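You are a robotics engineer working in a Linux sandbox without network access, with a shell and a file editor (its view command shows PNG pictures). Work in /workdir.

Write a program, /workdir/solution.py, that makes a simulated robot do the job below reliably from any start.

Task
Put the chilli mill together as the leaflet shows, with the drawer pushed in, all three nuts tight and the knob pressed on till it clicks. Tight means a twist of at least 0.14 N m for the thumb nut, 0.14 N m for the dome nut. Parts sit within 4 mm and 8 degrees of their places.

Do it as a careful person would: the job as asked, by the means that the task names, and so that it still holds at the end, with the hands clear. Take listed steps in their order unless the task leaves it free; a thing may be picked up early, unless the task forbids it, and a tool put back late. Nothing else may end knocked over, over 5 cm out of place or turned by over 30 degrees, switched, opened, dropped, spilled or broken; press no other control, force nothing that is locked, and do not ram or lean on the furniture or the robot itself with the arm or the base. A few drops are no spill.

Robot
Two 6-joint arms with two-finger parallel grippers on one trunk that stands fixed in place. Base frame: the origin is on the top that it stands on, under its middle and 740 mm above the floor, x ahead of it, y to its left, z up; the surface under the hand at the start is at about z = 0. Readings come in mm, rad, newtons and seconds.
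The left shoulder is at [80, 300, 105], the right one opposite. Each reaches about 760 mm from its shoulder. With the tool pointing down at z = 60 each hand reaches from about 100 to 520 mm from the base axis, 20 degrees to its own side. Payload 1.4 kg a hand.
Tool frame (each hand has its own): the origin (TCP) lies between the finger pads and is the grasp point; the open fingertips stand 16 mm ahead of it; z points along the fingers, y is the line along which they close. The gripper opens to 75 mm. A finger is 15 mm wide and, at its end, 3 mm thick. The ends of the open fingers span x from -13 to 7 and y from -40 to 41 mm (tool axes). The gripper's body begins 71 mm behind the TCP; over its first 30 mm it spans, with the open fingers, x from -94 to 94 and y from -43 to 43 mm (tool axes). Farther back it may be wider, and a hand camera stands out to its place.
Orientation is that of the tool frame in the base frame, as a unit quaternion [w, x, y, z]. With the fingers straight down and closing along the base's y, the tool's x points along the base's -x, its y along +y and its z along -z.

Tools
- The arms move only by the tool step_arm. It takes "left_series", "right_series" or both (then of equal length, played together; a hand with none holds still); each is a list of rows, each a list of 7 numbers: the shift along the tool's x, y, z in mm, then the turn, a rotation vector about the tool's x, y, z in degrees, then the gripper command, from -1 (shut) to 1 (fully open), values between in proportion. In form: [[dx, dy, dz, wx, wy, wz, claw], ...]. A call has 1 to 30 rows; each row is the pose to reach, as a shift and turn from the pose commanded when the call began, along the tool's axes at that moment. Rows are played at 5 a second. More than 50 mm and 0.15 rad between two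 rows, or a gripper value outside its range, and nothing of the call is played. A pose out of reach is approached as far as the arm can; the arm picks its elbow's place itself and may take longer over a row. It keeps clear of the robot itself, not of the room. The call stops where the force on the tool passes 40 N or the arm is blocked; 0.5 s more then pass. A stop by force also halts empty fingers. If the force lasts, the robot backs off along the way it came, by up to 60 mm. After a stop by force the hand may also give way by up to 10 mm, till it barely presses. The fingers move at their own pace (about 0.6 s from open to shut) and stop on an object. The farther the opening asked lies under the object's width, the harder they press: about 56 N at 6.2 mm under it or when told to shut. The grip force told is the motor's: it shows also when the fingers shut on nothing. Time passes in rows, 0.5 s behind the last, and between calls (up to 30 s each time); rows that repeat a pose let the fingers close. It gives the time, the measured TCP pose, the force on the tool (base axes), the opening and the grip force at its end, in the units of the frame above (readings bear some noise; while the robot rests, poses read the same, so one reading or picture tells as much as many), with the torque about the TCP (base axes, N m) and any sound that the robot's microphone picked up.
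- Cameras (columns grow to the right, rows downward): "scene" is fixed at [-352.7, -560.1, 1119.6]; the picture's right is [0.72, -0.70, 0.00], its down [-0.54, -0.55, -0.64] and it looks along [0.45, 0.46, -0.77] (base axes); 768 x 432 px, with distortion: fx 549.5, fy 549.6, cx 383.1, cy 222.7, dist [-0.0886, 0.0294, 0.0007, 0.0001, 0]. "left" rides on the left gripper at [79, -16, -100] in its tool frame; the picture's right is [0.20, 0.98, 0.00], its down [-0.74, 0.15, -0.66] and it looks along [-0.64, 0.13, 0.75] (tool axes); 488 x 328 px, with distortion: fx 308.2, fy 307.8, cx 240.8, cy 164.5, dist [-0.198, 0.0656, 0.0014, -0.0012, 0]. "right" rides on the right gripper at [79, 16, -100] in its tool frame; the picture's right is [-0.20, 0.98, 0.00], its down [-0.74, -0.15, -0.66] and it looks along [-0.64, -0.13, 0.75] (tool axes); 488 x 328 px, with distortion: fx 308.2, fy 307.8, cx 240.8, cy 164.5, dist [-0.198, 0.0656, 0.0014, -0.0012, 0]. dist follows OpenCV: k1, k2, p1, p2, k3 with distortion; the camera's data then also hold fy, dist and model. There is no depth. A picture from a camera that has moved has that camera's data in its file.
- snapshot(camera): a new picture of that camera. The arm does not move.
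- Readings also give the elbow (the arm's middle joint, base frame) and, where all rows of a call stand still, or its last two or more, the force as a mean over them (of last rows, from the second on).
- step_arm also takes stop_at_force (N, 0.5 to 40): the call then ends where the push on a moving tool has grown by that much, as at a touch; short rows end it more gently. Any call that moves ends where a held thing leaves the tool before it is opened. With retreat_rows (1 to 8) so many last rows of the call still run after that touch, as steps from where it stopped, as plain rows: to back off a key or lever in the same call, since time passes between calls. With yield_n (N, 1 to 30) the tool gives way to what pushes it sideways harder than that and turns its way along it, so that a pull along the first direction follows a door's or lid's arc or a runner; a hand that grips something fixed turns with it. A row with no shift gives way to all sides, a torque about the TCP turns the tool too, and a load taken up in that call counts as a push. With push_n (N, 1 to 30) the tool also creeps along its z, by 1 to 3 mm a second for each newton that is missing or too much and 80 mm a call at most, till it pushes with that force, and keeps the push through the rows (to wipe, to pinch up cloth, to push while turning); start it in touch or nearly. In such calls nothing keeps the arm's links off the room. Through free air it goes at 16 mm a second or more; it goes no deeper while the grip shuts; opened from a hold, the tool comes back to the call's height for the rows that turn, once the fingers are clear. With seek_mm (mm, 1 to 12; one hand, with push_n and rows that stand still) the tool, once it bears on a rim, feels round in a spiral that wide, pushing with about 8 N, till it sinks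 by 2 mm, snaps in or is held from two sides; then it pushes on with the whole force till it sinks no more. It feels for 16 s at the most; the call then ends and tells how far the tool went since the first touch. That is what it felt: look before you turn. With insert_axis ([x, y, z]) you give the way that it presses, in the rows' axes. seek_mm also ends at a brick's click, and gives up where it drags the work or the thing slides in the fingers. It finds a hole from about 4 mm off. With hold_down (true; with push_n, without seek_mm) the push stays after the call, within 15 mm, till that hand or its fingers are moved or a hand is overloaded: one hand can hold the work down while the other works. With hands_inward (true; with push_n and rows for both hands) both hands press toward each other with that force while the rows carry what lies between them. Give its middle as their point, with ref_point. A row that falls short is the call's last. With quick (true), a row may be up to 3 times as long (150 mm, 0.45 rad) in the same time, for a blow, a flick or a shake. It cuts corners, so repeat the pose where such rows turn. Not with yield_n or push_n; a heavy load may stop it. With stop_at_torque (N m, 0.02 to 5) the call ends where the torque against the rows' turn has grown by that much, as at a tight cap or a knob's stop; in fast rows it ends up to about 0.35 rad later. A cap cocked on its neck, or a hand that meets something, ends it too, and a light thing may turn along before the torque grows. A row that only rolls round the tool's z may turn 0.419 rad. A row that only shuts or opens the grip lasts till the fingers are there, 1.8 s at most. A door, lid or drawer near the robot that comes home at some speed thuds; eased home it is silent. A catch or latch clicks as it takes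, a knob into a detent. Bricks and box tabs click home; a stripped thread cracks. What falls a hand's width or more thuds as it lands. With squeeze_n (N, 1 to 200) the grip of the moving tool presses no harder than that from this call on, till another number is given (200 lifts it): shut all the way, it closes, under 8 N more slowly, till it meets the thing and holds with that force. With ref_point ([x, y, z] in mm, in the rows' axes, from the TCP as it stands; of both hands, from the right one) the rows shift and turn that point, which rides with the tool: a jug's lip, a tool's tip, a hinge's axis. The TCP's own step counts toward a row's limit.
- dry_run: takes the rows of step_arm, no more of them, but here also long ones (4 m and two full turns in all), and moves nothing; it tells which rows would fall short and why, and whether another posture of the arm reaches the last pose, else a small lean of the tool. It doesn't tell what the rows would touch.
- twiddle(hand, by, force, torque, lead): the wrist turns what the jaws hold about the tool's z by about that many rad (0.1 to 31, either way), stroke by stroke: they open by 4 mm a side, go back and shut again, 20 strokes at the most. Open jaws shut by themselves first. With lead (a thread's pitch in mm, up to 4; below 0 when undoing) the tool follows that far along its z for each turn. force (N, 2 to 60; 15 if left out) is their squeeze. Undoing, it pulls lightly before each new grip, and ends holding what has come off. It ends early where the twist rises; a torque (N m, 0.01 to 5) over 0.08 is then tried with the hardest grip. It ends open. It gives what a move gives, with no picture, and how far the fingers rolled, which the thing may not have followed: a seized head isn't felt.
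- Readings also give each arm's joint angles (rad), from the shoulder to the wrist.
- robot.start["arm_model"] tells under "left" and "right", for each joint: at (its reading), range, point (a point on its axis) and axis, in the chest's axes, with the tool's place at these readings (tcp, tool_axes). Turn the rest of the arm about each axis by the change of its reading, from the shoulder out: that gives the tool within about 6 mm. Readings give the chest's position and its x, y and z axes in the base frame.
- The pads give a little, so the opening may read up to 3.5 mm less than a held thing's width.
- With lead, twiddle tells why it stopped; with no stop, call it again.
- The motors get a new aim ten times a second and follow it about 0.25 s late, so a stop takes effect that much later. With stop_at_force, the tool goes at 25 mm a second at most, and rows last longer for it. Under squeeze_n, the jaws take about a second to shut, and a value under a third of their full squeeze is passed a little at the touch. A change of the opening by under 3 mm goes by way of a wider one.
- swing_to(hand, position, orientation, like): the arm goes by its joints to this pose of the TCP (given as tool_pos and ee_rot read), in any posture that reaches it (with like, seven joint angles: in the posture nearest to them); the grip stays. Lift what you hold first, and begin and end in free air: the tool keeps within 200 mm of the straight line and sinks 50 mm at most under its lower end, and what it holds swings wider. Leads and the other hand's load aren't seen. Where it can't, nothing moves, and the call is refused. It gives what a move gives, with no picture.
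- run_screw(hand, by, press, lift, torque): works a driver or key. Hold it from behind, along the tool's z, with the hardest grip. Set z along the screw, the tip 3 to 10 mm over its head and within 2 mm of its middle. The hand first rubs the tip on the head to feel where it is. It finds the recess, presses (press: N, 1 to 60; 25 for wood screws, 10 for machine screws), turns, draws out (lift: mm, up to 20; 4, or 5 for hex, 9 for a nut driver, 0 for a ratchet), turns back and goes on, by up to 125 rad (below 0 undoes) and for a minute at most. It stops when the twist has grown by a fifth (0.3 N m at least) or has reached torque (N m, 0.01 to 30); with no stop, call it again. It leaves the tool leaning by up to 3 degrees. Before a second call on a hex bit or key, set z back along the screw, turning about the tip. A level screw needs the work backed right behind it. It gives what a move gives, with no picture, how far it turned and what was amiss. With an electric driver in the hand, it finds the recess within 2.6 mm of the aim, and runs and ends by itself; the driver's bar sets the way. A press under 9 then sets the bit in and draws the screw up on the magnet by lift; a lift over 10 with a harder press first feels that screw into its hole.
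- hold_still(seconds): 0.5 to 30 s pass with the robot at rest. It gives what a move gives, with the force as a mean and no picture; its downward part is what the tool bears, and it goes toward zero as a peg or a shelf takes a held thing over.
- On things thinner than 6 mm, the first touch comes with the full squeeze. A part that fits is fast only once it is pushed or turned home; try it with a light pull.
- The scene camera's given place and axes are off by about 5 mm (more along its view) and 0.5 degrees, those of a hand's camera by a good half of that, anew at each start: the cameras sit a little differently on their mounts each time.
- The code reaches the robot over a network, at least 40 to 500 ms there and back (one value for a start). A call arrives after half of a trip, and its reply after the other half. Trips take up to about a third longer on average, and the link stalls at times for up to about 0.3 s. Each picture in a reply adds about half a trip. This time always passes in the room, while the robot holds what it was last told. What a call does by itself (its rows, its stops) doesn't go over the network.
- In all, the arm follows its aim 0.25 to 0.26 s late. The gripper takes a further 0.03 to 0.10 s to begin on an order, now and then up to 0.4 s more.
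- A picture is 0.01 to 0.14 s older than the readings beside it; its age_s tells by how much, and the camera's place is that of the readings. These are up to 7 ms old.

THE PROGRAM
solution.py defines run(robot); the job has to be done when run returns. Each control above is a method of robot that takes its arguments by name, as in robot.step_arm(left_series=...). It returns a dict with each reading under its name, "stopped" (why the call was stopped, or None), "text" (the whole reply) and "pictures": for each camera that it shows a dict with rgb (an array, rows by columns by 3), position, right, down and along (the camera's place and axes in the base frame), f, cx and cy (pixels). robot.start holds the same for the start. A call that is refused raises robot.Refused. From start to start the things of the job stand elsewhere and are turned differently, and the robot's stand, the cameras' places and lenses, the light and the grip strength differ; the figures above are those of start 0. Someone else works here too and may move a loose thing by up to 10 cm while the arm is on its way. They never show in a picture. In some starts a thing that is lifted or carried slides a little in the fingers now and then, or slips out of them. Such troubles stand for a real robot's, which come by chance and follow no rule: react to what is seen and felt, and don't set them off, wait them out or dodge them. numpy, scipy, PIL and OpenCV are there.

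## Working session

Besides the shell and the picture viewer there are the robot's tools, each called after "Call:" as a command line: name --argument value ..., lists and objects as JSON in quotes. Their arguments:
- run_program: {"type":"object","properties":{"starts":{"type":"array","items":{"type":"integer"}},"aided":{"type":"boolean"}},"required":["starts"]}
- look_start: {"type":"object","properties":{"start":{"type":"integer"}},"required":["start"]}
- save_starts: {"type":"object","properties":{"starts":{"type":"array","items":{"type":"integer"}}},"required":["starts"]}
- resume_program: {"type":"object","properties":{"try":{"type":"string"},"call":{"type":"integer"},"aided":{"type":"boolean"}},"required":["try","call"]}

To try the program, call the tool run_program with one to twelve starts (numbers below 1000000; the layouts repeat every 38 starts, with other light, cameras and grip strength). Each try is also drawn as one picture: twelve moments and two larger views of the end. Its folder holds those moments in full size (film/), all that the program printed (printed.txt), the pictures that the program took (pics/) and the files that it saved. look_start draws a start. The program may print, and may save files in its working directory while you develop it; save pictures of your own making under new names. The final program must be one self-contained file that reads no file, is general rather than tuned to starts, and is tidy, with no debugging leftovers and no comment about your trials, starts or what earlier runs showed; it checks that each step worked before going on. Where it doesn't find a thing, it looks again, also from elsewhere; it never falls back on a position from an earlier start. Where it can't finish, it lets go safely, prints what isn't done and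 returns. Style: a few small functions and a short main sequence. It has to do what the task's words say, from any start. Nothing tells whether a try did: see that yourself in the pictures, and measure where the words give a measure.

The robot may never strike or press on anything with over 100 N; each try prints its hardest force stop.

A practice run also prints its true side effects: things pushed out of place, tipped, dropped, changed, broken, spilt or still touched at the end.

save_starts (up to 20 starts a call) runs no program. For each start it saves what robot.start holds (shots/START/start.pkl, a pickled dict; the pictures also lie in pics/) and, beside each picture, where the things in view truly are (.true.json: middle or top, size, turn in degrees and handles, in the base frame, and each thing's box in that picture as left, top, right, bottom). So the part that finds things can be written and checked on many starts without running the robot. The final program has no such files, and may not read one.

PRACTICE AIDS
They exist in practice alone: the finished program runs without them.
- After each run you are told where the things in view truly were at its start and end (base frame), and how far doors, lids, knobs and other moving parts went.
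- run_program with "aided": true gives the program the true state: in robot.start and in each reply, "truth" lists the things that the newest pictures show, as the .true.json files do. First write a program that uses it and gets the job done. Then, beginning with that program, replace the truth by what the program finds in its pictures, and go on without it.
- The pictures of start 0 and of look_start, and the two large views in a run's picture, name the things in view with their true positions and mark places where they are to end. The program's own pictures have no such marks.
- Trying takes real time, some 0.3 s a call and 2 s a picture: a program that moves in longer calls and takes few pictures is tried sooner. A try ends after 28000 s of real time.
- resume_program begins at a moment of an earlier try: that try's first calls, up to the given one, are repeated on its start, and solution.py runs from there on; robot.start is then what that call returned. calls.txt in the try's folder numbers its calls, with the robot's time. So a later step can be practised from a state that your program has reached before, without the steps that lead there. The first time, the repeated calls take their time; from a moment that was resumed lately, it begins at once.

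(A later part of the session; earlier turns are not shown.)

```bash
cd /workdir/dev; cat src/30_vision.py; cat exp.py; cat p.py; cat ed.py; cat g.sh
```

```text
# ---------------------------------------------------------------- seeing

class View:
    """A picture and the pose of its camera."""

    def __init__(self, picture):
        self.rgb = np.asarray(picture['rgb'], np.float32)
        self.smooth = cv2.GaussianBlur(self.rgb, (0, 0), 0.6)
        self.size = np.array(self.rgb.shape[1::-1])
        self.focus = np.array([picture['f'], picture.get('fy', picture['f'])])
        self.centre = np.array([picture['cx'], picture['cy']])
        self.distortion = np.array(picture.get('dist', np.zeros(5)), float)
        axes = np.c_[picture['right'], picture['down'], picture['along']]
        self.pose = frame(Rotation.from_matrix(axes).as_matrix(), picture['position'])
        self.cover, self.near = [], []      # the camera's own hand, and the rest of the robot
        self.white = None

    def project(self, points):
        """Pixels of points in the camera's frame."""
        x, y = (points[..., k] / np.maximum(points[..., 2], 1) for k in (0, 1))
        r = np.minimum(x * x + y * y, 2)
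        k1, k2, p1, p2, k3 = self.distortion
        gain = 1 + r * (k1 + r * (k2 + r * k3))
        return self.centre + self.focus * np.stack([x * gain + 2 * p1 * x * y + p2 * (r + 2 * x * x),
                                                    y * gain + 2 * p2 * x * y + p1 * (r + 2 * y * y)], -1)

    def pixels(self, points):
        return self.project(apply(inv(self.pose), points))

    def inside(self, pixels, margin=3):
        return ((pixels > margin) & (pixels < self.size - 1 - margin)).all(-1)

    def sample(self, image, pixels):
        return cv2.remap(image, np.float32(pixels), None, cv2.INTER_CUBIC, borderMode=cv2.BORDER_REPLICATE)

    @cached_property
    def gradients(self):
        image = 2 * np.sqrt(self.smooth + 15)
        gx, gy = cv2.Sobel(image, -1, 1, 0, scale=1 / 8), cv2.Sobel(image, -1, 0, 1, scale=1 / 8)
        return (gx * gx).sum(2), (gy * gy).sum(2), (gx * gy).sum(2)

    @cached_property
    def grain(self):
        """The direction of the edges as (cos, sin) of twice their normal's angle; zero where there is none."""
        xx, yy, xy = self.gradients
        floor = cv2.GaussianBlur(xx + yy, (0, 0), 2) * 0.3 + 0.25 + 4 * np.median(xx + yy)
        return np.dstack([xx - yy, 2 * xy]) / (xx + yy + floor)[..., None]

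    def tints(self, points):
        """Redness, blueness and brightness, against the white of the board, of the pixels that show points."""
        colours = self.sample(self.smooth, self.pixels(points)[None])[0]
        red, green, blue = np.log((colours.clip(0) + 8) / (self.white + 8)).T
        return np.c_[red - green, blue - green, green]

    def support(self, pixels, normals):
        """How well the picture has edges across these normals, from -1 to 1."""
        grain = self.sample(self.grain, pixels)
        return grain[..., 0] * (normals[:, 0] ** 2 - normals[:, 1] ** 2) + grain[..., 1] * 2 * normals.prod(1)

    def nearest_edges(self, pixels, normals, sigma):
        """Offset along each normal of the likeliest edge, and its strength from 0 to 1."""
        offset = np.arange(-np.ceil(2.5 * sigma) - 1.5, np.ceil(2.5 * sigma) + 1.6, 0.5)
        line = pixels[:, None] + offset[:, None] * normals[:, None]
        sideways = normals[:, None, ::-1] * (1, -1)
        colour = sum(self.sample(self.smooth, line + k * sideways) for k in (-1, 0, 1)) / 3
        grey = colour[:, 1:-1].mean(2).clip(0) + 5
        slope = norm(colour[:, 2:] - colour[:, :-2], axis=2) * grey ** 0.6      # undoes the camera's gamma
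        before, peak, after = slope[:, :-2], slope[:, 1:-1], slope[:, 2:]
        place = offset[2:-2] + np.clip((before - after) / np.minimum(before - 2 * peak + after, -1e-6), -1, 1) / 4
        strength = peak / (grey[:, 1:-1] + 5) ** 1.1 * (peak >= before) * (peak > after)
        best = np.arange(len(pixels)), np.argmax(np.minimum(strength, 3) * np.exp(-0.3 * (place / sigma) ** 2), 1)
        return place[best], np.minimum(strength[best] / 1.5, 1) ** 2

    def unhidden(self, points, things):
        """Which points are in the picture and not behind any of the things."""
        eye = self.pose[:3, 3]
        local = apply(inv(self.pose), points)
        seen = self.inside(self.project(local)) & (local[:, 2] > 20)
        rays = unit(points - eye)
        for thing in things:
            towards = thing.middle - eye
            near = seen & (norm(np.cross(rays, towards), axis=1) < thing.shape.radius)
            if near.any():
                seen[near] = ~hidden(points[near] - eye, apply(thing.pose, thing.shape.faces) - eye)
        return seen

    def edges(self, things, others=()):
        """The edge pieces of things that show, as an array of (middle, extent)."""
        found = []
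        for thing in things:
            index = thing.shape.outline((inv(thing.pose) @ self.pose)[:3, 3])
            points = apply(thing.pose, thing.shape.points[index])
            seen = self.unhidden(points, [t for t in (*things, *others, *self.cover, *self.near) if t is not thing])
            found.append(np.stack([points, thing.shape.pieces[index] @ thing.pose[:3, :3].T], 1)[seen])
        return np.concatenate(found)


@dataclass
class Fit:
    """How far edges had to move about their pivot to meet the picture."""
    twist: np.ndarray
    spread: np.ndarray
    support: float = 0      # mean over the edges
    length: float = 0       # of the edges, in pixels
    weakest: float = 0      # the support of the edges that run in the worst direction
    share: float = 1        # of the thing that shows

    @property
    def evidence(self):
        return (self.support - 0.3) * self.length ** 0.7


def fit_edges(view, edges, pivot, prior, guesses=2, start=None):
    """Move edges by a twist about pivot, with covariance prior, till they lie on those of the picture."""
    if len(edges) < 8:
        return Fit(np.zeros(6), prior)
    camera = inv(view.pose) @ pivot
    ends = apply(inv(pivot), np.stack([edges[:, 0], edges[:, 0] + 0.1 * edges[:, 1]]))

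    def place(x):
        pixels, ahead = view.project(apply(camera @ twist(x), ends))
        nudged = view.project(apply(camera @ twist(x + 0.01 * np.eye(6)), ends[0]))
        lengths = 10 * norm(ahead - pixels, axis=1)
        return pixels, unit(ahead - pixels)[:, ::-1] * (1, -1), lengths, (nudged - pixels).transpose(1, 2, 0) / 0.01

    def refine(x, sigma):
        for sigma in (*np.geomspace(sigma, 0.8, 3 + int(sigma)), 0.6, 0.6):
            pixels, normals, lengths, slopes = place(x)
            offset, strength = view.nearest_edges(pixels, normals, sigma)
            across = np.einsum('nk,nkj->nj', normals, slopes)
            weight = strength * np.minimum(lengths, 8) / 8 / (sigma ** 2 + offset ** 2) * view.inside(pixels)
            information = across.T * weight @ across + inv(prior)
            x = x + np.linalg.solve(information, across.T @ (weight * offset) - np.linalg.solve(prior, x))
        pixels, normals, lengths, _ = place(x)
        support = view.support(pixels[None], normals)[0] * lengths
        by_direction = np.linalg.solve(normals.T * lengths @ normals + np.eye(2), normals.T * support @ normals)
        return Fit(x, inv(information), support.sum() / lengths.sum(), lengths.sum(), np.linalg.eigvals(by_direction).real.min())

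    if start is not None:
        return refine(start, 1.5)
    pixels, normals, lengths, slopes = place(np.zeros(6))
    mean = np.average(slopes, 0, lengths)
    roam = mean @ prior @ mean.T + 0.25 * np.eye(2)
    gain = prior @ mean.T @ inv(roam)
    # What no shift in the picture accounts for; its chief mode is tried both ways if it is large.
    rest = np.linalg.cholesky(prior - gain @ mean @ prior)
    powers, modes = np.linalg.eigh(np.einsum('nki,nkj,n->ij', slopes @ rest, slopes @ rest, lengths / lengths.sum()))
    sigma, fits = np.clip(np.sqrt(powers.sum()), 1.2, 6), []
    for x in np.outer((0, 1.3, -1.3)[:3 if powers[-1] > 20 and guesses > 1 else 1], rest @ modes[:, -1]):
        fits += [refine(x + gain @ s, sigma) for s in best_shifts(view, *place(x)[:3], roam, sigma, guesses)]
    return max(fits, key=lambda f: f.support - 0.004 * f.twist @ np.linalg.solve(prior, f.twist))


def best_shifts(view, pixels, normals, lengths, roam, blur, count):
    """The shifts in the picture, of covariance roam, that bring the most edge pieces onto edges."""
    reach = int(min(3 * np.sqrt(roam.diagonal().max()) + 1, 90))
    pixels = pixels.clip(0, view.size - 1)
    low = np.floor(pixels.min(0)).astype(int)
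    column, row = (np.round(pixels).astype(int) - low).T
    pattern = np.zeros((row.max() + 1, column.max() + 1, 2), np.float32)
    np.add.at(pattern, (row, column),
              np.c_[normals[:, 0] ** 2 - normals[:, 1] ** 2, 2 * normals.prod(1)] * lengths[:, None] / lengths.sum())
    padded = cv2.copyMakeBorder(view.grain, *[reach] * 4, cv2.BORDER_CONSTANT)
    window = padded[low[1]:low[1] + len(pattern) + 2 * reach, low[0]:low[0] + pattern.shape[1] + 2 * reach]
    score = cv2.GaussianBlur(cv2.matchTemplate(window, pattern, cv2.TM_CCORR), (0, 0), blur / 2)
    shifts = np.dstack(np.meshgrid(*[np.arange(-reach, reach + 1)] * 2))
    score = np.float32(score * np.exp(-0.03 * np.einsum('abi,ij,abj->ab', shifts, inv(roam), shifts)))
    peaks = score >= cv2.dilate(score, np.ones((5, 5)))
    return shifts[peaks][np.argsort(-score[peaks])[:count]]


def fit_thing(view, thing, prior, others=(), pivot=None, guesses=2):
    """The pose near thing.pose that fits the picture best, and that fit."""
    pivot = move(*thing.middle) if pivot is None else pivot
    others = [t for t in others if t is not thing]
    fit = fit_edges(view, view.edges([thing], others), pivot, prior, guesses)
    change = pivot @ twist(fit.twist) @ inv(pivot)
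    edges = view.edges([Thing(thing.shape, change @ thing.pose)], others)
    edges = np.stack([apply(inv(change), edges[:, 0]), edges[:, 1] @ change[:3, :3]], 1)
    fit = fit_edges(view, edges, pivot, prior, start=fit.twist)
    return pivot @ twist(fit.twist) @ inv(pivot) @ thing.pose, fit


import harness as H; from harness import log,state
import traceback,time
H.trace('plan','approach')
from truth import *
TRUE={}
def tru(*names):
    return ' '.join('%s%s y%d t%d'%(t['name'].split()[-1],np.array(t['centre']),t['yaw'],t['tilt']) for t in H.R.last.get('truth',[]) if (not names or any(n in t['name'] for n in names)) and t['name'] in NAMES and (t['centre'][2]>65 or names and names[0] in t['name']))
def spy(name,after=None,before=None,quiet=False):
    f=getattr(mill,name)
    def g(*a,**k):
        if before: before(*a)
        q=H.QUIET[0]; H.QUIET[0]=q or quiet
        try: r=f(*a,**k)
        finally: H.QUIET[0]=q
        if after: after(r,*a)
        return r
    g.__name__=name; setattr(mill,name,g); mill.STEPS=tuple((g if s is f else s,seat) for s,seat in mill.STEPS)
def desc(p): return '%s %s lean %.0f'%(p.kind.name,p.middle.round(),lean(p.pose))
def recog(r,b,v,bare,*a):
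    for p in b.loose: H.mark(v,v.edges([p],b.things())[:,0])
    for s in r: H.mark(v,s+np.random.randn(200,3)*2,0)
    log('recognise',len(r),'left; missing',[k.name for k in b.missing()])
spy('find_mill',lambda r,b: log('MILL',untwist(b.case.pose)),quiet=True)
spy('recognise',recog,quiet=True)
spy('identify',lambda r,b,v,s,t: log('   identify',s.round(),t,'->',desc(r[0]),'%.2f'%r[1]) if r[1]>.4 else 0,quiet=True)
spy('close_look',before=lambda b,p,*a: log('close_look',p.round()))
spy('search',lambda r,b,d: log('SEARCHED',[desc(p) for p in b.loose],'missing',[k.name for k in b.missing()]))
spy('nut_height',lambda r,b,a,n,g: log('HEIGHT %.1f'%r,tru('nut','crank')))
spy('stroke',lambda r,a,t,w: log('   stroke T',np.array(r[a.side+'_wrist_torque']),'w',a.opening))
spy('best_stroke',lambda r,*a: log('best_stroke',r[0].side,len(r[1]),'tilt %.0f'%(180-lean(r[1][0]))))
spy('regard_load',lambda r,b,a: log('  load',a.load.kind.name,untwist(inv(b.case.pose)@a.load.pose),tru(a.load.kind.name.split()[-1],'spindle')))
spy('press',lambda r,a,F: log('press',F,r[a.side+'_contact_force']))
spy('release',lambda r,b,*a: log('RELEASED',r.kind.name,tru()))
spy('let_go',lambda r,b,a: log('let go',a.tool[:3,3]))
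spy('confirm',lambda r,b,*a: log('CONFIRMED',r.kind.name))
spy('retrace',lambda r,b,*a: log('RETRACED',r.kind.name) if r else 0)
spy('track',lambda r,b,v,p,s: log('  NOT TRACKED',p.kind.name) if not r else 0)
LIMIT=[1e9]
def attempt(b,f,*a):
    name=f.__name__
    if a and isinstance(a[0],Seat): i=[s for _,s in mill.STEPS].index(a[0]); name='%d %s'%(i,a[0].kind.name); H.save(str(i) if not os.path.exists('ck_%d.pkl'%i) else '%d_%d'%(i,H.R.n),b)
    if H.R.sim>LIMIT[0] and f.__name__!='make_room': raise Over
    log('STEP',name)
    try: f(b,*a); log('DONE',name); return True
    except Trouble as e:
        log('TROUBLE',e); print(name,':',e)
        try: mill.recover(b)
        except Trouble as e: log('TROUBLE in recover',e); print('recover:',e)
mill.attempt=attempt
import os
def main(robot,limit=1e9,ck=None,first=0,last=99):
    R=H.begin(robot); LIMIT[0]=limit
    try:
        if not ck: mill.STEPS=mill.STEPS[:last+1]; mill.run(R)
        else:
            b=H.restore(ck)
            for f,seat in mill.STEPS[first:last+1]:
                if not any(attempt(b,f,seat) or (attempt(b,mill.inspect,[s for _,s in mill.STEPS].index(seat)) and False) for _ in range(3)): break
            for a in b.arms: mill.make_room(b,a)
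    except Over: print('OVER TIME')
    except Exception: log(traceback.format_exc()); print(traceback.format_exc()[-600:])
    finally: H.end()
import sys; sys.path.insert(0,'/workdir/dev')
from replay import *
import pickle,time
def way(b,seat):
    G=b.case.pose@move(*seat.place)
    return G@move([-64,-103,-103],[0,18,-18],[0,5,5],yaw=[0,-11,11]) if seat.kind is DRAWER else lifted(G,seat.gates[0].height+seat.hover+6)
def bench(s):
    if s>=100: d=rundir('019_%d'%(s-100)); return H.restore(d+'/ck_0.pkl',Fake(pickle.load(open(d+'/log.pkl','rb'))[2]))
    b=Bench(Fake(pickle.load(open(f'/workdir/shots/{s}/start.pkl','rb')))); from_truth(b,shot_truth(s)); return b
if __name__=='__main__':
  for s in map(int,sys.argv[1:]):
    b=bench(s); out=[]; t=time.time()
    for f,seat in STEPS:
        kind=seat.kind; ps=[p for p in b.loose if p.kind is kind]; G=b.case.pose@move(*seat.place)
        if not ps: out.append('-'); b.fitted.append(Thing(kind.shape,G,kind)); continue
        p=ps[0]; txt=kind.name[:3]
        try:
            for k in range(3):
                c=plan(b,p,way(b,seat)); txt+=' %s%.0f/%d'%(c.arm.side[0],c.cost,180-lean(c.tool))
                if c.final and c.cost<BLOCKED: break
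                txt+='s%d>%d'%(lean(c.skew),lean(c.goal)); p.pose=c.goal if lean(c.goal)>kind.tipping else b.resting(p.shape,move(*c.goal[:3,3],yaw=heading(c.goal)))
                if c.cost>=BLOCKED: raise Trouble
        except Trouble: txt+=' XXX'
        if not(c.final and c.cost<3 and k==0): out.append(txt)
        b.loose.remove(p); p.pose=G; b.fitted.append(p)
    print(s,'%.0fs'%(time.time()-t),' | '.join(out),flush=True)
def sub(f,a,b,n=1):
    p='/workdir/dev/src/'+f; s=open(p).read(); assert a in s,(f,a); open(p,'w').write(s.replace(a,b))
def func(f,name,new):
    """replace a top-level function or a method"""
    import re
    p='/workdir/dev/src/'+f; s=open(p).read(); m=re.search(r'^( *)def %s\('%name,s,re.M); ind=m.group(1)
    e=re.compile(r'^( {0,%d}\S)'%len(ind),re.M).search(s,s.index('\n',m.start())+1); end=e.start() if e else len(s)
    old=s[m.start():end]; tail=old[len(old.rstrip('\n')):]
    open(p,'w').write(s[:m.start()]+(new.strip('\n')+tail if new else '')+s[end:])
#!/bin/bash
# g.sh RUN lo hi keep-pattern
f=$(ls -d /workdir/runs/${1/_/_start} | head -1)/out.txt
awk -v lo=$2 -v hi=$3 '{n=substr($1,2)+0} n>=lo&&n<=hi' $f | grep -E "${4:-.}" | sed -E 's/ [0-9]+s\]/]/; s/([0-9]\.[0-9])[0-9]/\1/g; s/\. /  /g; s/\.\]/]/g; s/ +/ /g; s/\[ /[/g; s/ \]/]/g' | cut -c1-${5:-170}
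```

```bash
cd /workdir/dev; cat harness.py | head -120; for s in 48 50 71; do echo == $s; ./g.sh 020_$s 0 9999 'STEP|TROUBLE|load burr|load spindle|RELEASED' 190 | head -32; done
```

```text
import os,sys,pickle,time,io
import numpy as np, cv2
import mill
np.set_printoptions(precision=2,suppress=True,linewidth=170)
class Rec:
    def __init__(s,robot,n0=0):
        s._r=robot; s.start=robot.start; s.Refused=robot.Refused; s.n=n0; s.f=open('log.pkl','wb'); s.t0=time.time(); s.c0=time.process_time(); s.sim=robot.start.get('time',0); s.pic=None; s.out=open('out.txt','w',buffering=1)
        pickle.dump(('start',{},robot.start,0),s.f); os.makedirs('ov',exist_ok=True)
    def __getattr__(s,n):
        f=getattr(s._r,n)
        def g(**k):
            flush(); t=time.time(); r=f(**k); s.n+=1; s.sim=r.get('time',s.sim); s.last=r
            q=dict(r)
            if 'pictures' in q: q['pictures']={c:{a:(b if a!='rgb' else cv2.imencode('.png',b)[1]) for a,b in p.items()} for c,p in q['pictures'].items()}
            pickle.dump((n,k,q,time.time()-t),s.f); s.f.flush()
            if r.get('stopped'): log('STOP',n,r['stopped'])
            ex=extra(r)
            if ex and n!='snapshot': log('  text:',ex)
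            return r
        return g
def extra(r):
    return ' | '.join(l for l in r.get('text','').split('\n') if l and not l.startswith(('left_','right_','time:','chest','head pan','left joints','right joints')))[:400]
def load(p):
    out=[]
    with open(p+'/log.pkl','rb') as f:
        while True:
            try: e=pickle.load(f)
            except (EOFError,pickle.UnpicklingError): return out
            for q in e[2].get('pictures',{}).values():
                if q['rgb'].ndim<3: q['rgb']=cv2.imdecode(q['rgb'],1)
            out.append(e)
R=None; OV={}
def log(*a):
    if R is None: print(*a)
    else: print('[%d %.0fs]'%(R.n,R.sim),*[('%.2f'%x if isinstance(x,float) else x) for x in a],file=R.out)
def flush():
    for v,n,items in OV.values(): cv2.imwrite('ov/%03d.jpg'%n,overlay(v,items),[1,88])
    OV.clear()
def overlay(v,items,k=2):
    im=cv2.resize((255*(v.rgb[...,::-1]/255)**.75).astype(np.uint8),None,fx=k,fy=k,interpolation=cv2.INTER_CUBIC)
    for uv,s in items:
        for p in ((uv+.5)*k-.5).round().astype(int):
            if 0<=p[0]<im.shape[1] and 0<=p[1]<im.shape[0]: im[p[1],p[0]]=(0,255,0) if s>.3 else (0,0,255)
    return im[::-1,::-1] if v.size[0]<600 else im
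def mark(view,pts,s=1):
    OV.setdefault(id(view),(view,R.n if R else 0,[]))[2].append((view.pixels(pts),s))
_fit=mill.fit_edges
QUIET=[False]
def fit_edges(view,edges,pivot,prior,guesses=2,start=None):
    f=_fit(view,edges,pivot,prior,guesses,start)
    if R and len(edges) and not QUIET[0] and (start is not None or sys._getframe(1).f_code.co_name!='fit_thing'):
        mark(view,mill.apply(pivot@mill.twist(f.twist)@mill.inv(pivot),edges[:,0]),f.support)
    return f
mill.fit_edges=fit_edges
def named():
    d={k:v for k,v in vars(mill).items() if isinstance(v,(mill.Shape,mill.Kind))}
    d.update({k+'.shape':v.shape for k,v in d.items() if isinstance(v,mill.Kind)}); return d
def save(name,obj):
    ids={id(v):k for k,v in named().items()}
    class P(pickle.Pickler):
        def persistent_id(s,o): return 'robot' if o is R else ids.get(id(o))
    with open('ck_%s.pkl'%name,'wb') as f: pickle.dump(R.n,f); P(f).dump(obj)
    log('CHECKPOINT',name)
def restore(path,robot=None):
    class U(pickle.Unpickler):
        def persistent_load(s,k): return robot or R if k=='robot' else named()[k]
    with open(path,'rb') as f:
        n=pickle.load(f)
        if R: R.n=n
        return U(f).load()
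def begin(robot):
    global R; R=Rec(robot); return R
def end():
    flush(); print('calls',R.n,'sim %.0f real %.0f cpu %.0f'%(R.sim,time.time()-R.t0,time.process_time()-R.c0))
def trace(*names):
    """log calls of mill functions"""
    def wrapf(n,f):
        def g(*a,**k):
            r=f(*a,**k); log(n,[x.kind.name for x in a if isinstance(x,mill.Thing) and x.kind],'->',r if not isinstance(r,mill.Carry) else '%s %.1f tilt %.0f az %.0f'%(r.arm.side,r.cost,180-mill.lean(r.tool),np.degrees(np.arctan2(*(-(r.goal@r.tool)[1::-1,0]))))); return r
        return g
    for n in names: setattr(mill,n,wrapf(n,getattr(mill,n)))
_ft=mill.fit_thing
def fit_thing(view,thing,*a,**k):
    p,f=_ft(view,thing,*a,**k)
    if not QUIET[0]: log('   fit',thing.kind.name if thing.kind else '','s%d l%d'%(100*f.support,f.length),f.twist,'at',p[:3,3],'lean %.1f yaw %.1f'%(mill.lean(p),mill.heading(p)))
    return p,f
mill.fit_thing=fit_thing
_sight=mill.Arm.sight
def sight(s,*a,**k):
    f=_sight(s,*a,**k)
    if f.length: log('   sight',s.side,'s%d l%d'%(100*f.support,f.length),f.twist)
    return f
mill.Arm.sight=sight
def state(a,tag=''):
    r=R.last; log(tag,'tcp',a.tool[:3,3],'w',a.opening,'F',np.array(r.get(a.side+'_contact_force',[])),'T',np.array(r.get(a.side+'_wrist_torque',[])),*(('load',a.load.pose[:3,3],'lean %.1f'%mill.lean(a.load.pose)) if a.load else ()))
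def truth(name):
    for t in R.last.get('truth',[]):
        if name in t['name']: log('   TRUTH',t['name'],t['centre'],t['yaw'],t['tilt'])
_settle=mill.Arm.settle
def settle(s,path,*a,**k):
    n=R.n; _settle(s,path,*a,**k); log('     settle',R.n-n,'miss',(s.forward(s.read)-s.forward(path[-1]))[:3,3],'slack %.2f'%s.slack(s.read).min())
mill.Arm.settle=settle
START=int(os.getcwd().split('start')[-1].split('_')[0]) if 'runs/' in os.getcwd() else None
== 48
[0] STEP survey
[41] STEP 0 drawer
[103] STEP 1 spindle
[117] load spindle [77.9 146.6 28.3 0.2 -0.1 60.4] spindle[395 255 98] y-90 t0
[119] load spindle [-2.8 1.3 98.4 1.0 0.8 1.3] spindle[312 110 169] y-150 t2
[125] load spindle [-0.5 -1.9 84.0 -0.1 -0.1 0] spindle[314 108 155] y-152 t1
[128] load spindle [0.6 0.0 84.7 -0.1 -0.1 0.1] spindle[315 110 156] y-152 t1
[131] load spindle [0.3 -0.9 65.7 -0.6 -0.3 -0.1] spindle[315 110 137] y-152 t0
[134] RELEASED spindle spindle[315 110 137] y-152 t0
[134] STEP 2 burr ring
[153] load burr ring [-138.4 98.8 25.5 -1.2 0.7 52.9] spindle[315 110 137] y-152 t0 ring[176 209 44] y143 t1 ring[344 283 16] y29 t0
[155] load burr ring [-5.1 5.7 98.6 -0.2 17.1 90.5] spindle[344 159 97] y152 t88 ring[311 118 116] y180 t14 ring[344 283 16] y29 t0
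[160] TROUBLE the right arm does not get to its place
[163] load burr ring [1.7 -182.4 16.8 -0.6 0.9 1.2] spindle[342 160 96] y151 t90 ring[319 -72 35] y90 t1 ring[344 283 16] y29 t0
[167] load burr ring [9.3 -180.7 5.6 -0.3 0.1 -0.2] spindle[342 160 96] y151 t90 ring[327 -70 24] y89 t1 ring[344 283 16] y29 t0
[171] STEP inspect
[177] TROUBLE the spindle is not on its seat
[177] STEP 1 spindle
[292] TROUBLE the spindle is not found
[292] STEP inspect
[292] STEP 1 spindle
[314] TROUBLE the left arm does not get to its place
[314] STEP inspect
[314] STEP 1 spindle
[327] load spindle [6.7 -7.3 114.2 -48.0 85.9 66.7] spindle[339 158 121] y162 t91
[330] load spindle [-30.8 252.1 14.8 -0.2 0.1 -31.8] spindle[284 362 84] y81 t0
[336] load spindle [-30.3 259.7 5.3 -0.2 0.3 -29.7] spindle[285 370 75] y83 t0
[356] load spindle [-32.6 256.4 28.3 -0.7 0.4 -31.0] spindle[283 368 99] y83 t1
[358] load spindle [-1.2 2.9 105.1 0.0 -0.7 1.3] spindle[314 112 176] y114 t1
[361] load spindle [-0.1 0.3 83.3 -0.0 -0.1 0.5] spindle[315 110 154] y112 t1
[364] load spindle [-0.2 -0.3 66.8 -0.1 -0.4 0.0] spindle[315 109 137] y111 t1
[367] RELEASED spindle spindle[315 110 137] y111 t0
== 50
[0] STEP survey
[30] STEP 0 drawer
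[47] load burr ring [-125.4 -55.6 29.7 -2.0 -0.3 36.3] spindle[395 55 71] y-90 t0 ring[190 -145 47] y-143 t0 ring[202 29 16] y127 t0
[49] load burr ring [-11.4 -181.2 21.2 2.9 -0.3 0.0] spindle[395 55 71] y-90 t0 ring[304 -269 40] y-180 t4 ring[202 29 16] y127 t0
[55] load burr ring [-10.5 -180.9 5.1 -0.1 -0.0 0.5] spindle[395 55 71] y-90 t0 ring[305 -268 23] y-180 t1 ring[202 29 16] y127 t0
[115] STEP 1 spindle
[133] load spindle [78.8 141.9 30.2 -0.0 -1.1 60.0] spindle[394 52 101] y-90 t0
[135] load spindle [-2.6 0.9 99.8 -0.2 1.0 59.8] spindle[314 -88 170] y-90 t2
[138] load spindle [0.2 -0.3 83.5 -0.2 0.0 60] spindle[316 -90 154] y-90 t1
[141] load spindle [-0.3 -0.6 66.5 0.1 -0.4 59.5] spindle[315 -91 137] y-90 t0
[144] RELEASED spindle spindle[315 -91 137] y-90 t0
[144] STEP 2 burr ring
[159] load burr ring [-10.7 -179.0 28.2 -0.2 -0.0 0.2] spindle[315 -91 137] y-90 t0 ring[304 -268 47] y-180 t0 ring[202 29 16] y127 t0
[161] load burr ring [-0.2 0.8 210.2 -0.5 -0.3 -88.5] spindle[315 -91 137] y-90 t0 ring[315 -90 229] y91 t1 ring[202 29 16] y127 t0
[163] load burr ring [1.0 1.6 194.4 0.1 -0.0 -89.7] spindle[315 -91 137] y-90 t0 ring[315 -89 213] y90 t0 ring[202 29 16] y127 t0
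[169] load burr ring [1.7 -2.8 82.2 -0.8 0.0 -90.5] spindle[315 -91 137] y-90 t0 ring[316 -93 101] y89 t1 ring[202 29 16] y127 t0
[171] load burr ring [2.3 -1.4 83.2 -0.2 0.1 -90.3] spindle[315 -91 137] y-90 t0 ring[317 -92 102] y90 t0 ring[202 29 16] y127 t0
[173] load burr ring [1.1 0.3 83.3 0.0 0.1 -89.9] spindle[315 -91 137] y-90 t0 ring[315 -90 102] y90 t0 ring[202 29 16] y127 t0
[176] load burr ring [4.1 1.7 79.8 2.7 -1.7 -90.0] spindle[315 -90 137] y-90 t0 ring[316 -88 99] y90 t2 ring[202 29 16] y127 t0
[181] load burr ring [0.6 0.0 81.3 -0.1 0.0 -89.2] spindle[315 -90 137] y-90 t0 ring[313 -90 101] y90 t1 ring[202 29 16] y127 t0
[184] load burr ring [5.0 1.4 79.2 2.1 -0.8 -90.3] spindle[315 -90 137] y-91 t0 ring[317 -88 99] y89 t1 ring[202 29 16] y127 t0
[190] load burr ring [2.1 -0.2 81.4 0.0 0.0 -90.4] spindle[315 -90 137] y-91 t0 ring[313 -90 102] y89 t1 ring[202 29 16] y127 t0
[193] load burr ring [0.9 0.2 82.4 0.0 0.0 -90.0] spindle[315 -90 137] y-91 t0 ring[312 -90 103] y89 t1 ring[202 29 16] y127 t0
[196] load burr ring [2.6 2.3 78.8 1.4 -0.6 -89.8] spindle[314 -90 137] y-93 t0 ring[313 -88 99] y90 t0 ring[202 29 16] y127 t0
[199] load burr ring [-0.5 0.2 82.8 -0.4 0 -90.1] spindle[314 -90 137] y-93 t0 ring[310 -89 103] y90 t2 ring[202 29 16] y127 t0
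[202] load burr ring [4.7 1.8 79.2 2.2 -0.8 -89.5] spindle[314 -90 137] y-94 t0 ring[316 -88 99] y90 t1 ring[202 29 16] y127 t0
[204] load burr ring [0.6 -0.0 82.5 0.2 0.0 -90.1] spindle[314 -90 137] y-94 t0 ring[312 -90 103] y89 t1 ring[202 29 16] y127 t0
[207] load burr ring [5.1 1.5 79.3 2.0 -0.9 -89.6] spindle[315 -90 137] y-96 t0 ring[317 -88 99] y89 t1 ring[202 29 16] y127 t0
[209] load burr ring [1.1 -0.0 81.3 -0.3 -0.0 -90.2] spindle[315 -90 137] y-96 t0 ring[312 -90 102] y89 t2 ring[202 29 16] y127 t0
[213] load burr ring [-0.0 -0.5 82.6 -0.3 0.0 -89.8] spindle[315 -90 137] y-96 t0 ring[311 -91 103] y89 t2 ring[202 29 16] y127 t0
[216] load burr ring [4.2 2.1 79.2 2.4 -1.2 -90.9] spindle[314 -90 137] y-100 t0 ring[315 -88 99] y89 t1 ring[202 29 16] y127 t0
[216] TROUBLE the burr ring does not go down
== 71
[0] STEP survey
[32] STEP 0 drawer
[129] STEP 1 spindle
[145] load spindle [80.5 146.6 30.1 0.8 0.4 0.8] spindle[396 56 101] y-90 t1
[147] load spindle [-7.2 3.3 103.3 -0.1 0.7 -58.4] spindle[310 -86 174] y-149 t2
[151] load spindle [-0.1 0.7 84.1 0.2 -0.0 -60.3] spindle[316 -89 154] y-150 t2
[154] load spindle [0.5 0.8 66.8 0.5 -0.8 -59.5] spindle[315 -89 137] y-150 t1
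[157] RELEASED spindle spindle[315 -90 137] y-150 t0
[157] STEP 2 burr ring
[177] load burr ring [151.7 101.4 26.2 0.7 0.5 23.5] spindle[315 -90 137] y-150 t0 ring[468 9 45] y-66 t1 ring[194 195 16] y-126 t0
[177] TROUBLE there is no free way for the left arm
[180] load burr ring [107.8 159.7 23.7 0.7 0.7 59.8] spindle[315 -90 137] y-150 t0 ring[425 68 43] y-30 t1 ring[194 195 16] y-126 t0
[186] load burr ring [107.3 161.7 5.5 0.3 0.3 60.1] spindle[315 -90 137] y-150 t0 ring[424 70 25] y-30 t0 ring[194 195 16] y-126 t0
[189] load burr ring [109.6 160.5 5.7 -0.2 -0.0 59.6] spindle[315 -90 137] y-150 t0 ring[426 68 25] y-30 t1 ring[194 195 16] y-126 t0
[193] STEP inspect
[196] STEP 2 burr ring
[210] load burr ring [107.5 163.0 26.3 1.2 0.6 59.4] spindle[315 -90 137] y-150 t0 ring[425 70 45] y-30 t1 ring[194 195 16] y-126 t0
[212] load burr ring [1.9 3.5 204.7 1.2 0.9 0.9] spindle[315 -90 137] y-150 t0 ring[317 -88 223] y-88 t2 ring[194 195 16] y-126 t0
[217] TROUBLE the left arm does not get to its place
[220] load burr ring [42.1 10.9 101.8 -13.8 15.6 -5.8] spindle[352 -78 130] y-143 t40 ring[353 -81 123] y-94 t22 ring[194 195 16] y-126 t0
[228] STEP inspect
[236] TROUBLE the spindle is not on its seat
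[236] STEP 1 spindle
[342] TROUBLE the spindle is not found
[342] STEP inspect
[342] STEP 1 spindle
[452] TROUBLE the spindle is not found
[452] STEP inspect
[452] STEP 1 spindle
[518] TROUBLE the right arm does not get to its place
[520] STEP inspect
[520] STEP 1 spindle
```

```bash
cd /workdir/dev; grep -h -i "text:" ../runs/020_*/out.txt | sed -E 's/^\[[^]]*\] *//; s/[0-9.]+/N/g' | cut -c1-330 | sort | uniq -c | sort -rn | head -20
```

```text
    628 text: every row is in reach
    346 text: stops so far: N
    174 text: stops so far: N, the hardest at N N
     38 text: stopped in row N (left hand): the torque grew by the amount asked; the commanded pose is now the measured one
     16 text: stopped in row N (right hand): the torque grew by the amount asked; the commanded pose is now the measured one
     16 text: hardest press of base, trunk or arm so far: N N
     15 text: left hand would fall short: row N, N, N, N, N (row N: joint N at its end (N is at the shoulder); short by N mm and N rad; another posture of the arm reaches the last pose)
     14 text: the right forearm leant on something, up to N N | hardest press of base, trunk or arm so far: N N
      9 text: right hand out of reach, approached as far as the arm can: row N (row N: the arm would meet the robot's body; short by N mm and N rad)
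      8 text: left hand would fall short: row N, N, N, N, N, N, N, N (row N: the arm would meet the robot's body; short by N mm and N rad; no clear posture reaches the last pose from here; it does with the tool turned by [N, N, N] rad about the base axes)
      7 text: the left forearm leant on something, up to N N
      6 text: left hand out of reach, approached as far as the arm can: row N (row N: the arm would meet the robot's body; short by N mm and N rad)
      5 text: left hand would fall short: row N, N, N, N, N, N, N, N (row N: the arm would meet the robot's body; short by N mm and N rad; no clear posture reaches the last pose from here)
      5 text: left hand would fall short: row N (row N: joint N at its end (N is at the shoulder); short by N mm and N rad; another posture of the arm reaches the last pose)
      5 text: left hand out of reach, approached as far as the arm can: row N (row N: the arm would meet the other arm; short by N mm and N rad)
      5 text: heard: snap
      4 text: right hand would fall short: row N, N, N, N, N (row N: joint N at its end (N is at the shoulder); short by N mm and N rad; another posture of the arm reaches the last pose)
      3 text: stopped in row N (right hand): the held thing left the tool; the commanded pose is now the measured one
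      3 text: right hand would fall short: row N, N, N, N, N, N, N, N (row N: the arm would meet the robot's body; short by N mm and N rad; another posture of the arm reaches the last pose)
      3 text: right hand would fall short: row N, N (row N: the arm would meet the robot's body; short by N mm and N rad; no clear posture reaches the last pose from here; it does with the tool turned by [-N, N, N] rad about the base axes)
```

```bash
cd /workdir/dev; cat cl.py; python cl.py 020_71:210:220 2>&1 | cut -c1-260; ./g.sh 020_71 205 222
```

```text
"""cl.py run lo hi : raw calls"""
import sys; sys.path.insert(0,'/workdir/dev')
from replay import *
import pickle
def calls(r):
    L=[]
    with open(r+'/log.pkl','rb') as f:
        while True:
            try: e=pickle.load(f)
            except Exception: break
            if L: e[2].pop('pictures',None)
            L.append(e)
    return L
def pose(rep,s): return frame(Rotation.from_quat(np.roll(rep[s+'_ee_rot'],-1)).as_matrix(),rep[s+'_tool_pos'])
if __name__=='__main__':
  np.set_printoptions(precision=1)
  for spec in sys.argv[1:]:
    r,lo,hi=spec.split(':'); L=calls(rundir(r)); b=Bench(Fake(L[0][2])); cmd={s:pose(L[0][2],s) for s in ('left','right')}; print(r)
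    for n,(name,k,rep,_) in enumerate(L[:int(hi)+1]):
        if name=='snapshot' or n==0: continue
        s=k.get('hand') or ('left' if 'left_series' in k else 'right'); a=b.arms[s=='right']
        if name=='swing_to': cmd[s]=frame(Rotation.from_quat(np.roll(k['orientation'],-1)).as_matrix(),k['position'])
        elif name=='step_arm': cmd[s]=cmd[s]@twist(k[s+'_series'][-1][:6])
        if n>=int(lo) and s+'_ee_rot' in rep:
            P=pose(rep,s); q=a.inverse(P); print(n,s[0],len(k.get(s+'_series',[])),'at',P[:3,3],'off',(P-cmd[s])[:3,3],((q-a.inverse(cmd[s]))*1000).round(0).astype(int),'F',np.array(rep[s+'_contact_force']),'w',rep[s+'_width'],'slack %.2f'%a.slack(q).min(),(rep['stopped'] or '')[:40])
        if rep.get('stopped'): cmd[s]=pose(rep,s)
020_71
211 l 15 at [320.3 -69.4 234.1] off [ 1.5  2.2 -0.1] [  6 -23  41 -25  -1  -1] F [-2.7  3.  -3.6] w 35.0 slack 0.09 
213 l 2 at [318.8 -69.9 219.3] off [  2.9   5.5 -17.6] [  7  48 -25  51 -19 -13] F [ 3.  -3.1  1.9] w 35.0 slack 0.19 
214 l 2 at [319.4 -70.6 221.6] off [  4.9   5.4 -17.3] [ 10  44 -20  42 -20  -8] F [ 4.2 -2.8  2.2] w 35.0 slack 0.21 
215 l 2 at [319.4 -72.8 226.8] off [  3.2   7.1 -25.3] [  9  33  25  27 -20 -13] F [ 2.3 -1.2 -1.4] w 35.0 slack 0.23 
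216 l 2 at [319.7 -72.3 225.4] off [4.4 2.7 4.5] [  6 -22  20 -23 -18  -8] F [-1.9  1.5 -2.4] w 35.0 slack 0.22 
217 l 2 at [317.4 -69.5 219.4] off [ 5.9  1.2 11.4] [  1 -17 -17  -8 -27  15] F [ 0.1 -0.7 -0.7] w 35.0 slack 0.20 
218 l 6 at [332.2 -86.1 158.9] off [-0.6  0.2 -3.8] [ -1  -7  29 -15  -2  -2] F [-2.3  2.7 -3. ] w 35.0 slack 0.04 
219 l 8 at [368.7 -60.2 132.8] off [-83.  -41.6  59.9] [ -63  -62  -31  148  334 -135] F [-7.4 -3.9 14.5] w 35.1 slack 0.50 
[206] settle 3 miss [0.0 0.5 0.1] slack 1.1
[207] sight left s60 l546 [-1.1 -0.7 -0.3 -0.0 0.1 0.0]
[207] fit burr ring s61 l540 [0.3 0.3 -0.6 -0.1 -0.5 0.2] at [415.9 72.3 9.6] lean 0.6 yaw 59.9
[210] sight left s68 l686 [-0.3 0.2 -0.1 -0.1 -0.1 -0.1]
[210] fit burr ring s56 l515 [0.1 -0.1 -0.7 0.0 0.7 -0.1] at [411.9 74.8 36.2] lean 1.3 yaw 59.5
[210] load burr ring [107.5 163.0 26.3 1.2 0.6 59.4] spindle[315 -90 137] y-150 t0 ring[425 70 45] y-30 t1 ring[194 195 16] y-126 t0
[212] sight left s62 l396 [-0.7 -0.9 -1.2 -0.2 -0.1 0]
[212] fit burr ring s63 l502 [0.2 -0.1 -0.2 0.2 -0.3 0.1] at [306.4 -84.6 214.7] lean 1.6 yaw 1.0
[212] load burr ring [1.9 3.5 204.7 1.2 0.9 0.9] spindle[315 -90 137] y-150 t0 ring[317 -88 223] y-88 t2 ring[194 195 16] y-126 t0
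[217] TROUBLE the left arm does not get to its place
[220] fit burr ring s53 l522 [-0.0 0.0 0.1 0.0 0.1 -0.2] at [346.6 -77.2 111.7] lean 20.9 yaw -5.9
[220] load burr ring [42.1 10.9 101.8 -13.8 15.6 -5.8] spindle[352 -78 130] y-143 t40 ring[353 -81 123] y-94 t22 ring[194 195 16] y-126 t0
```

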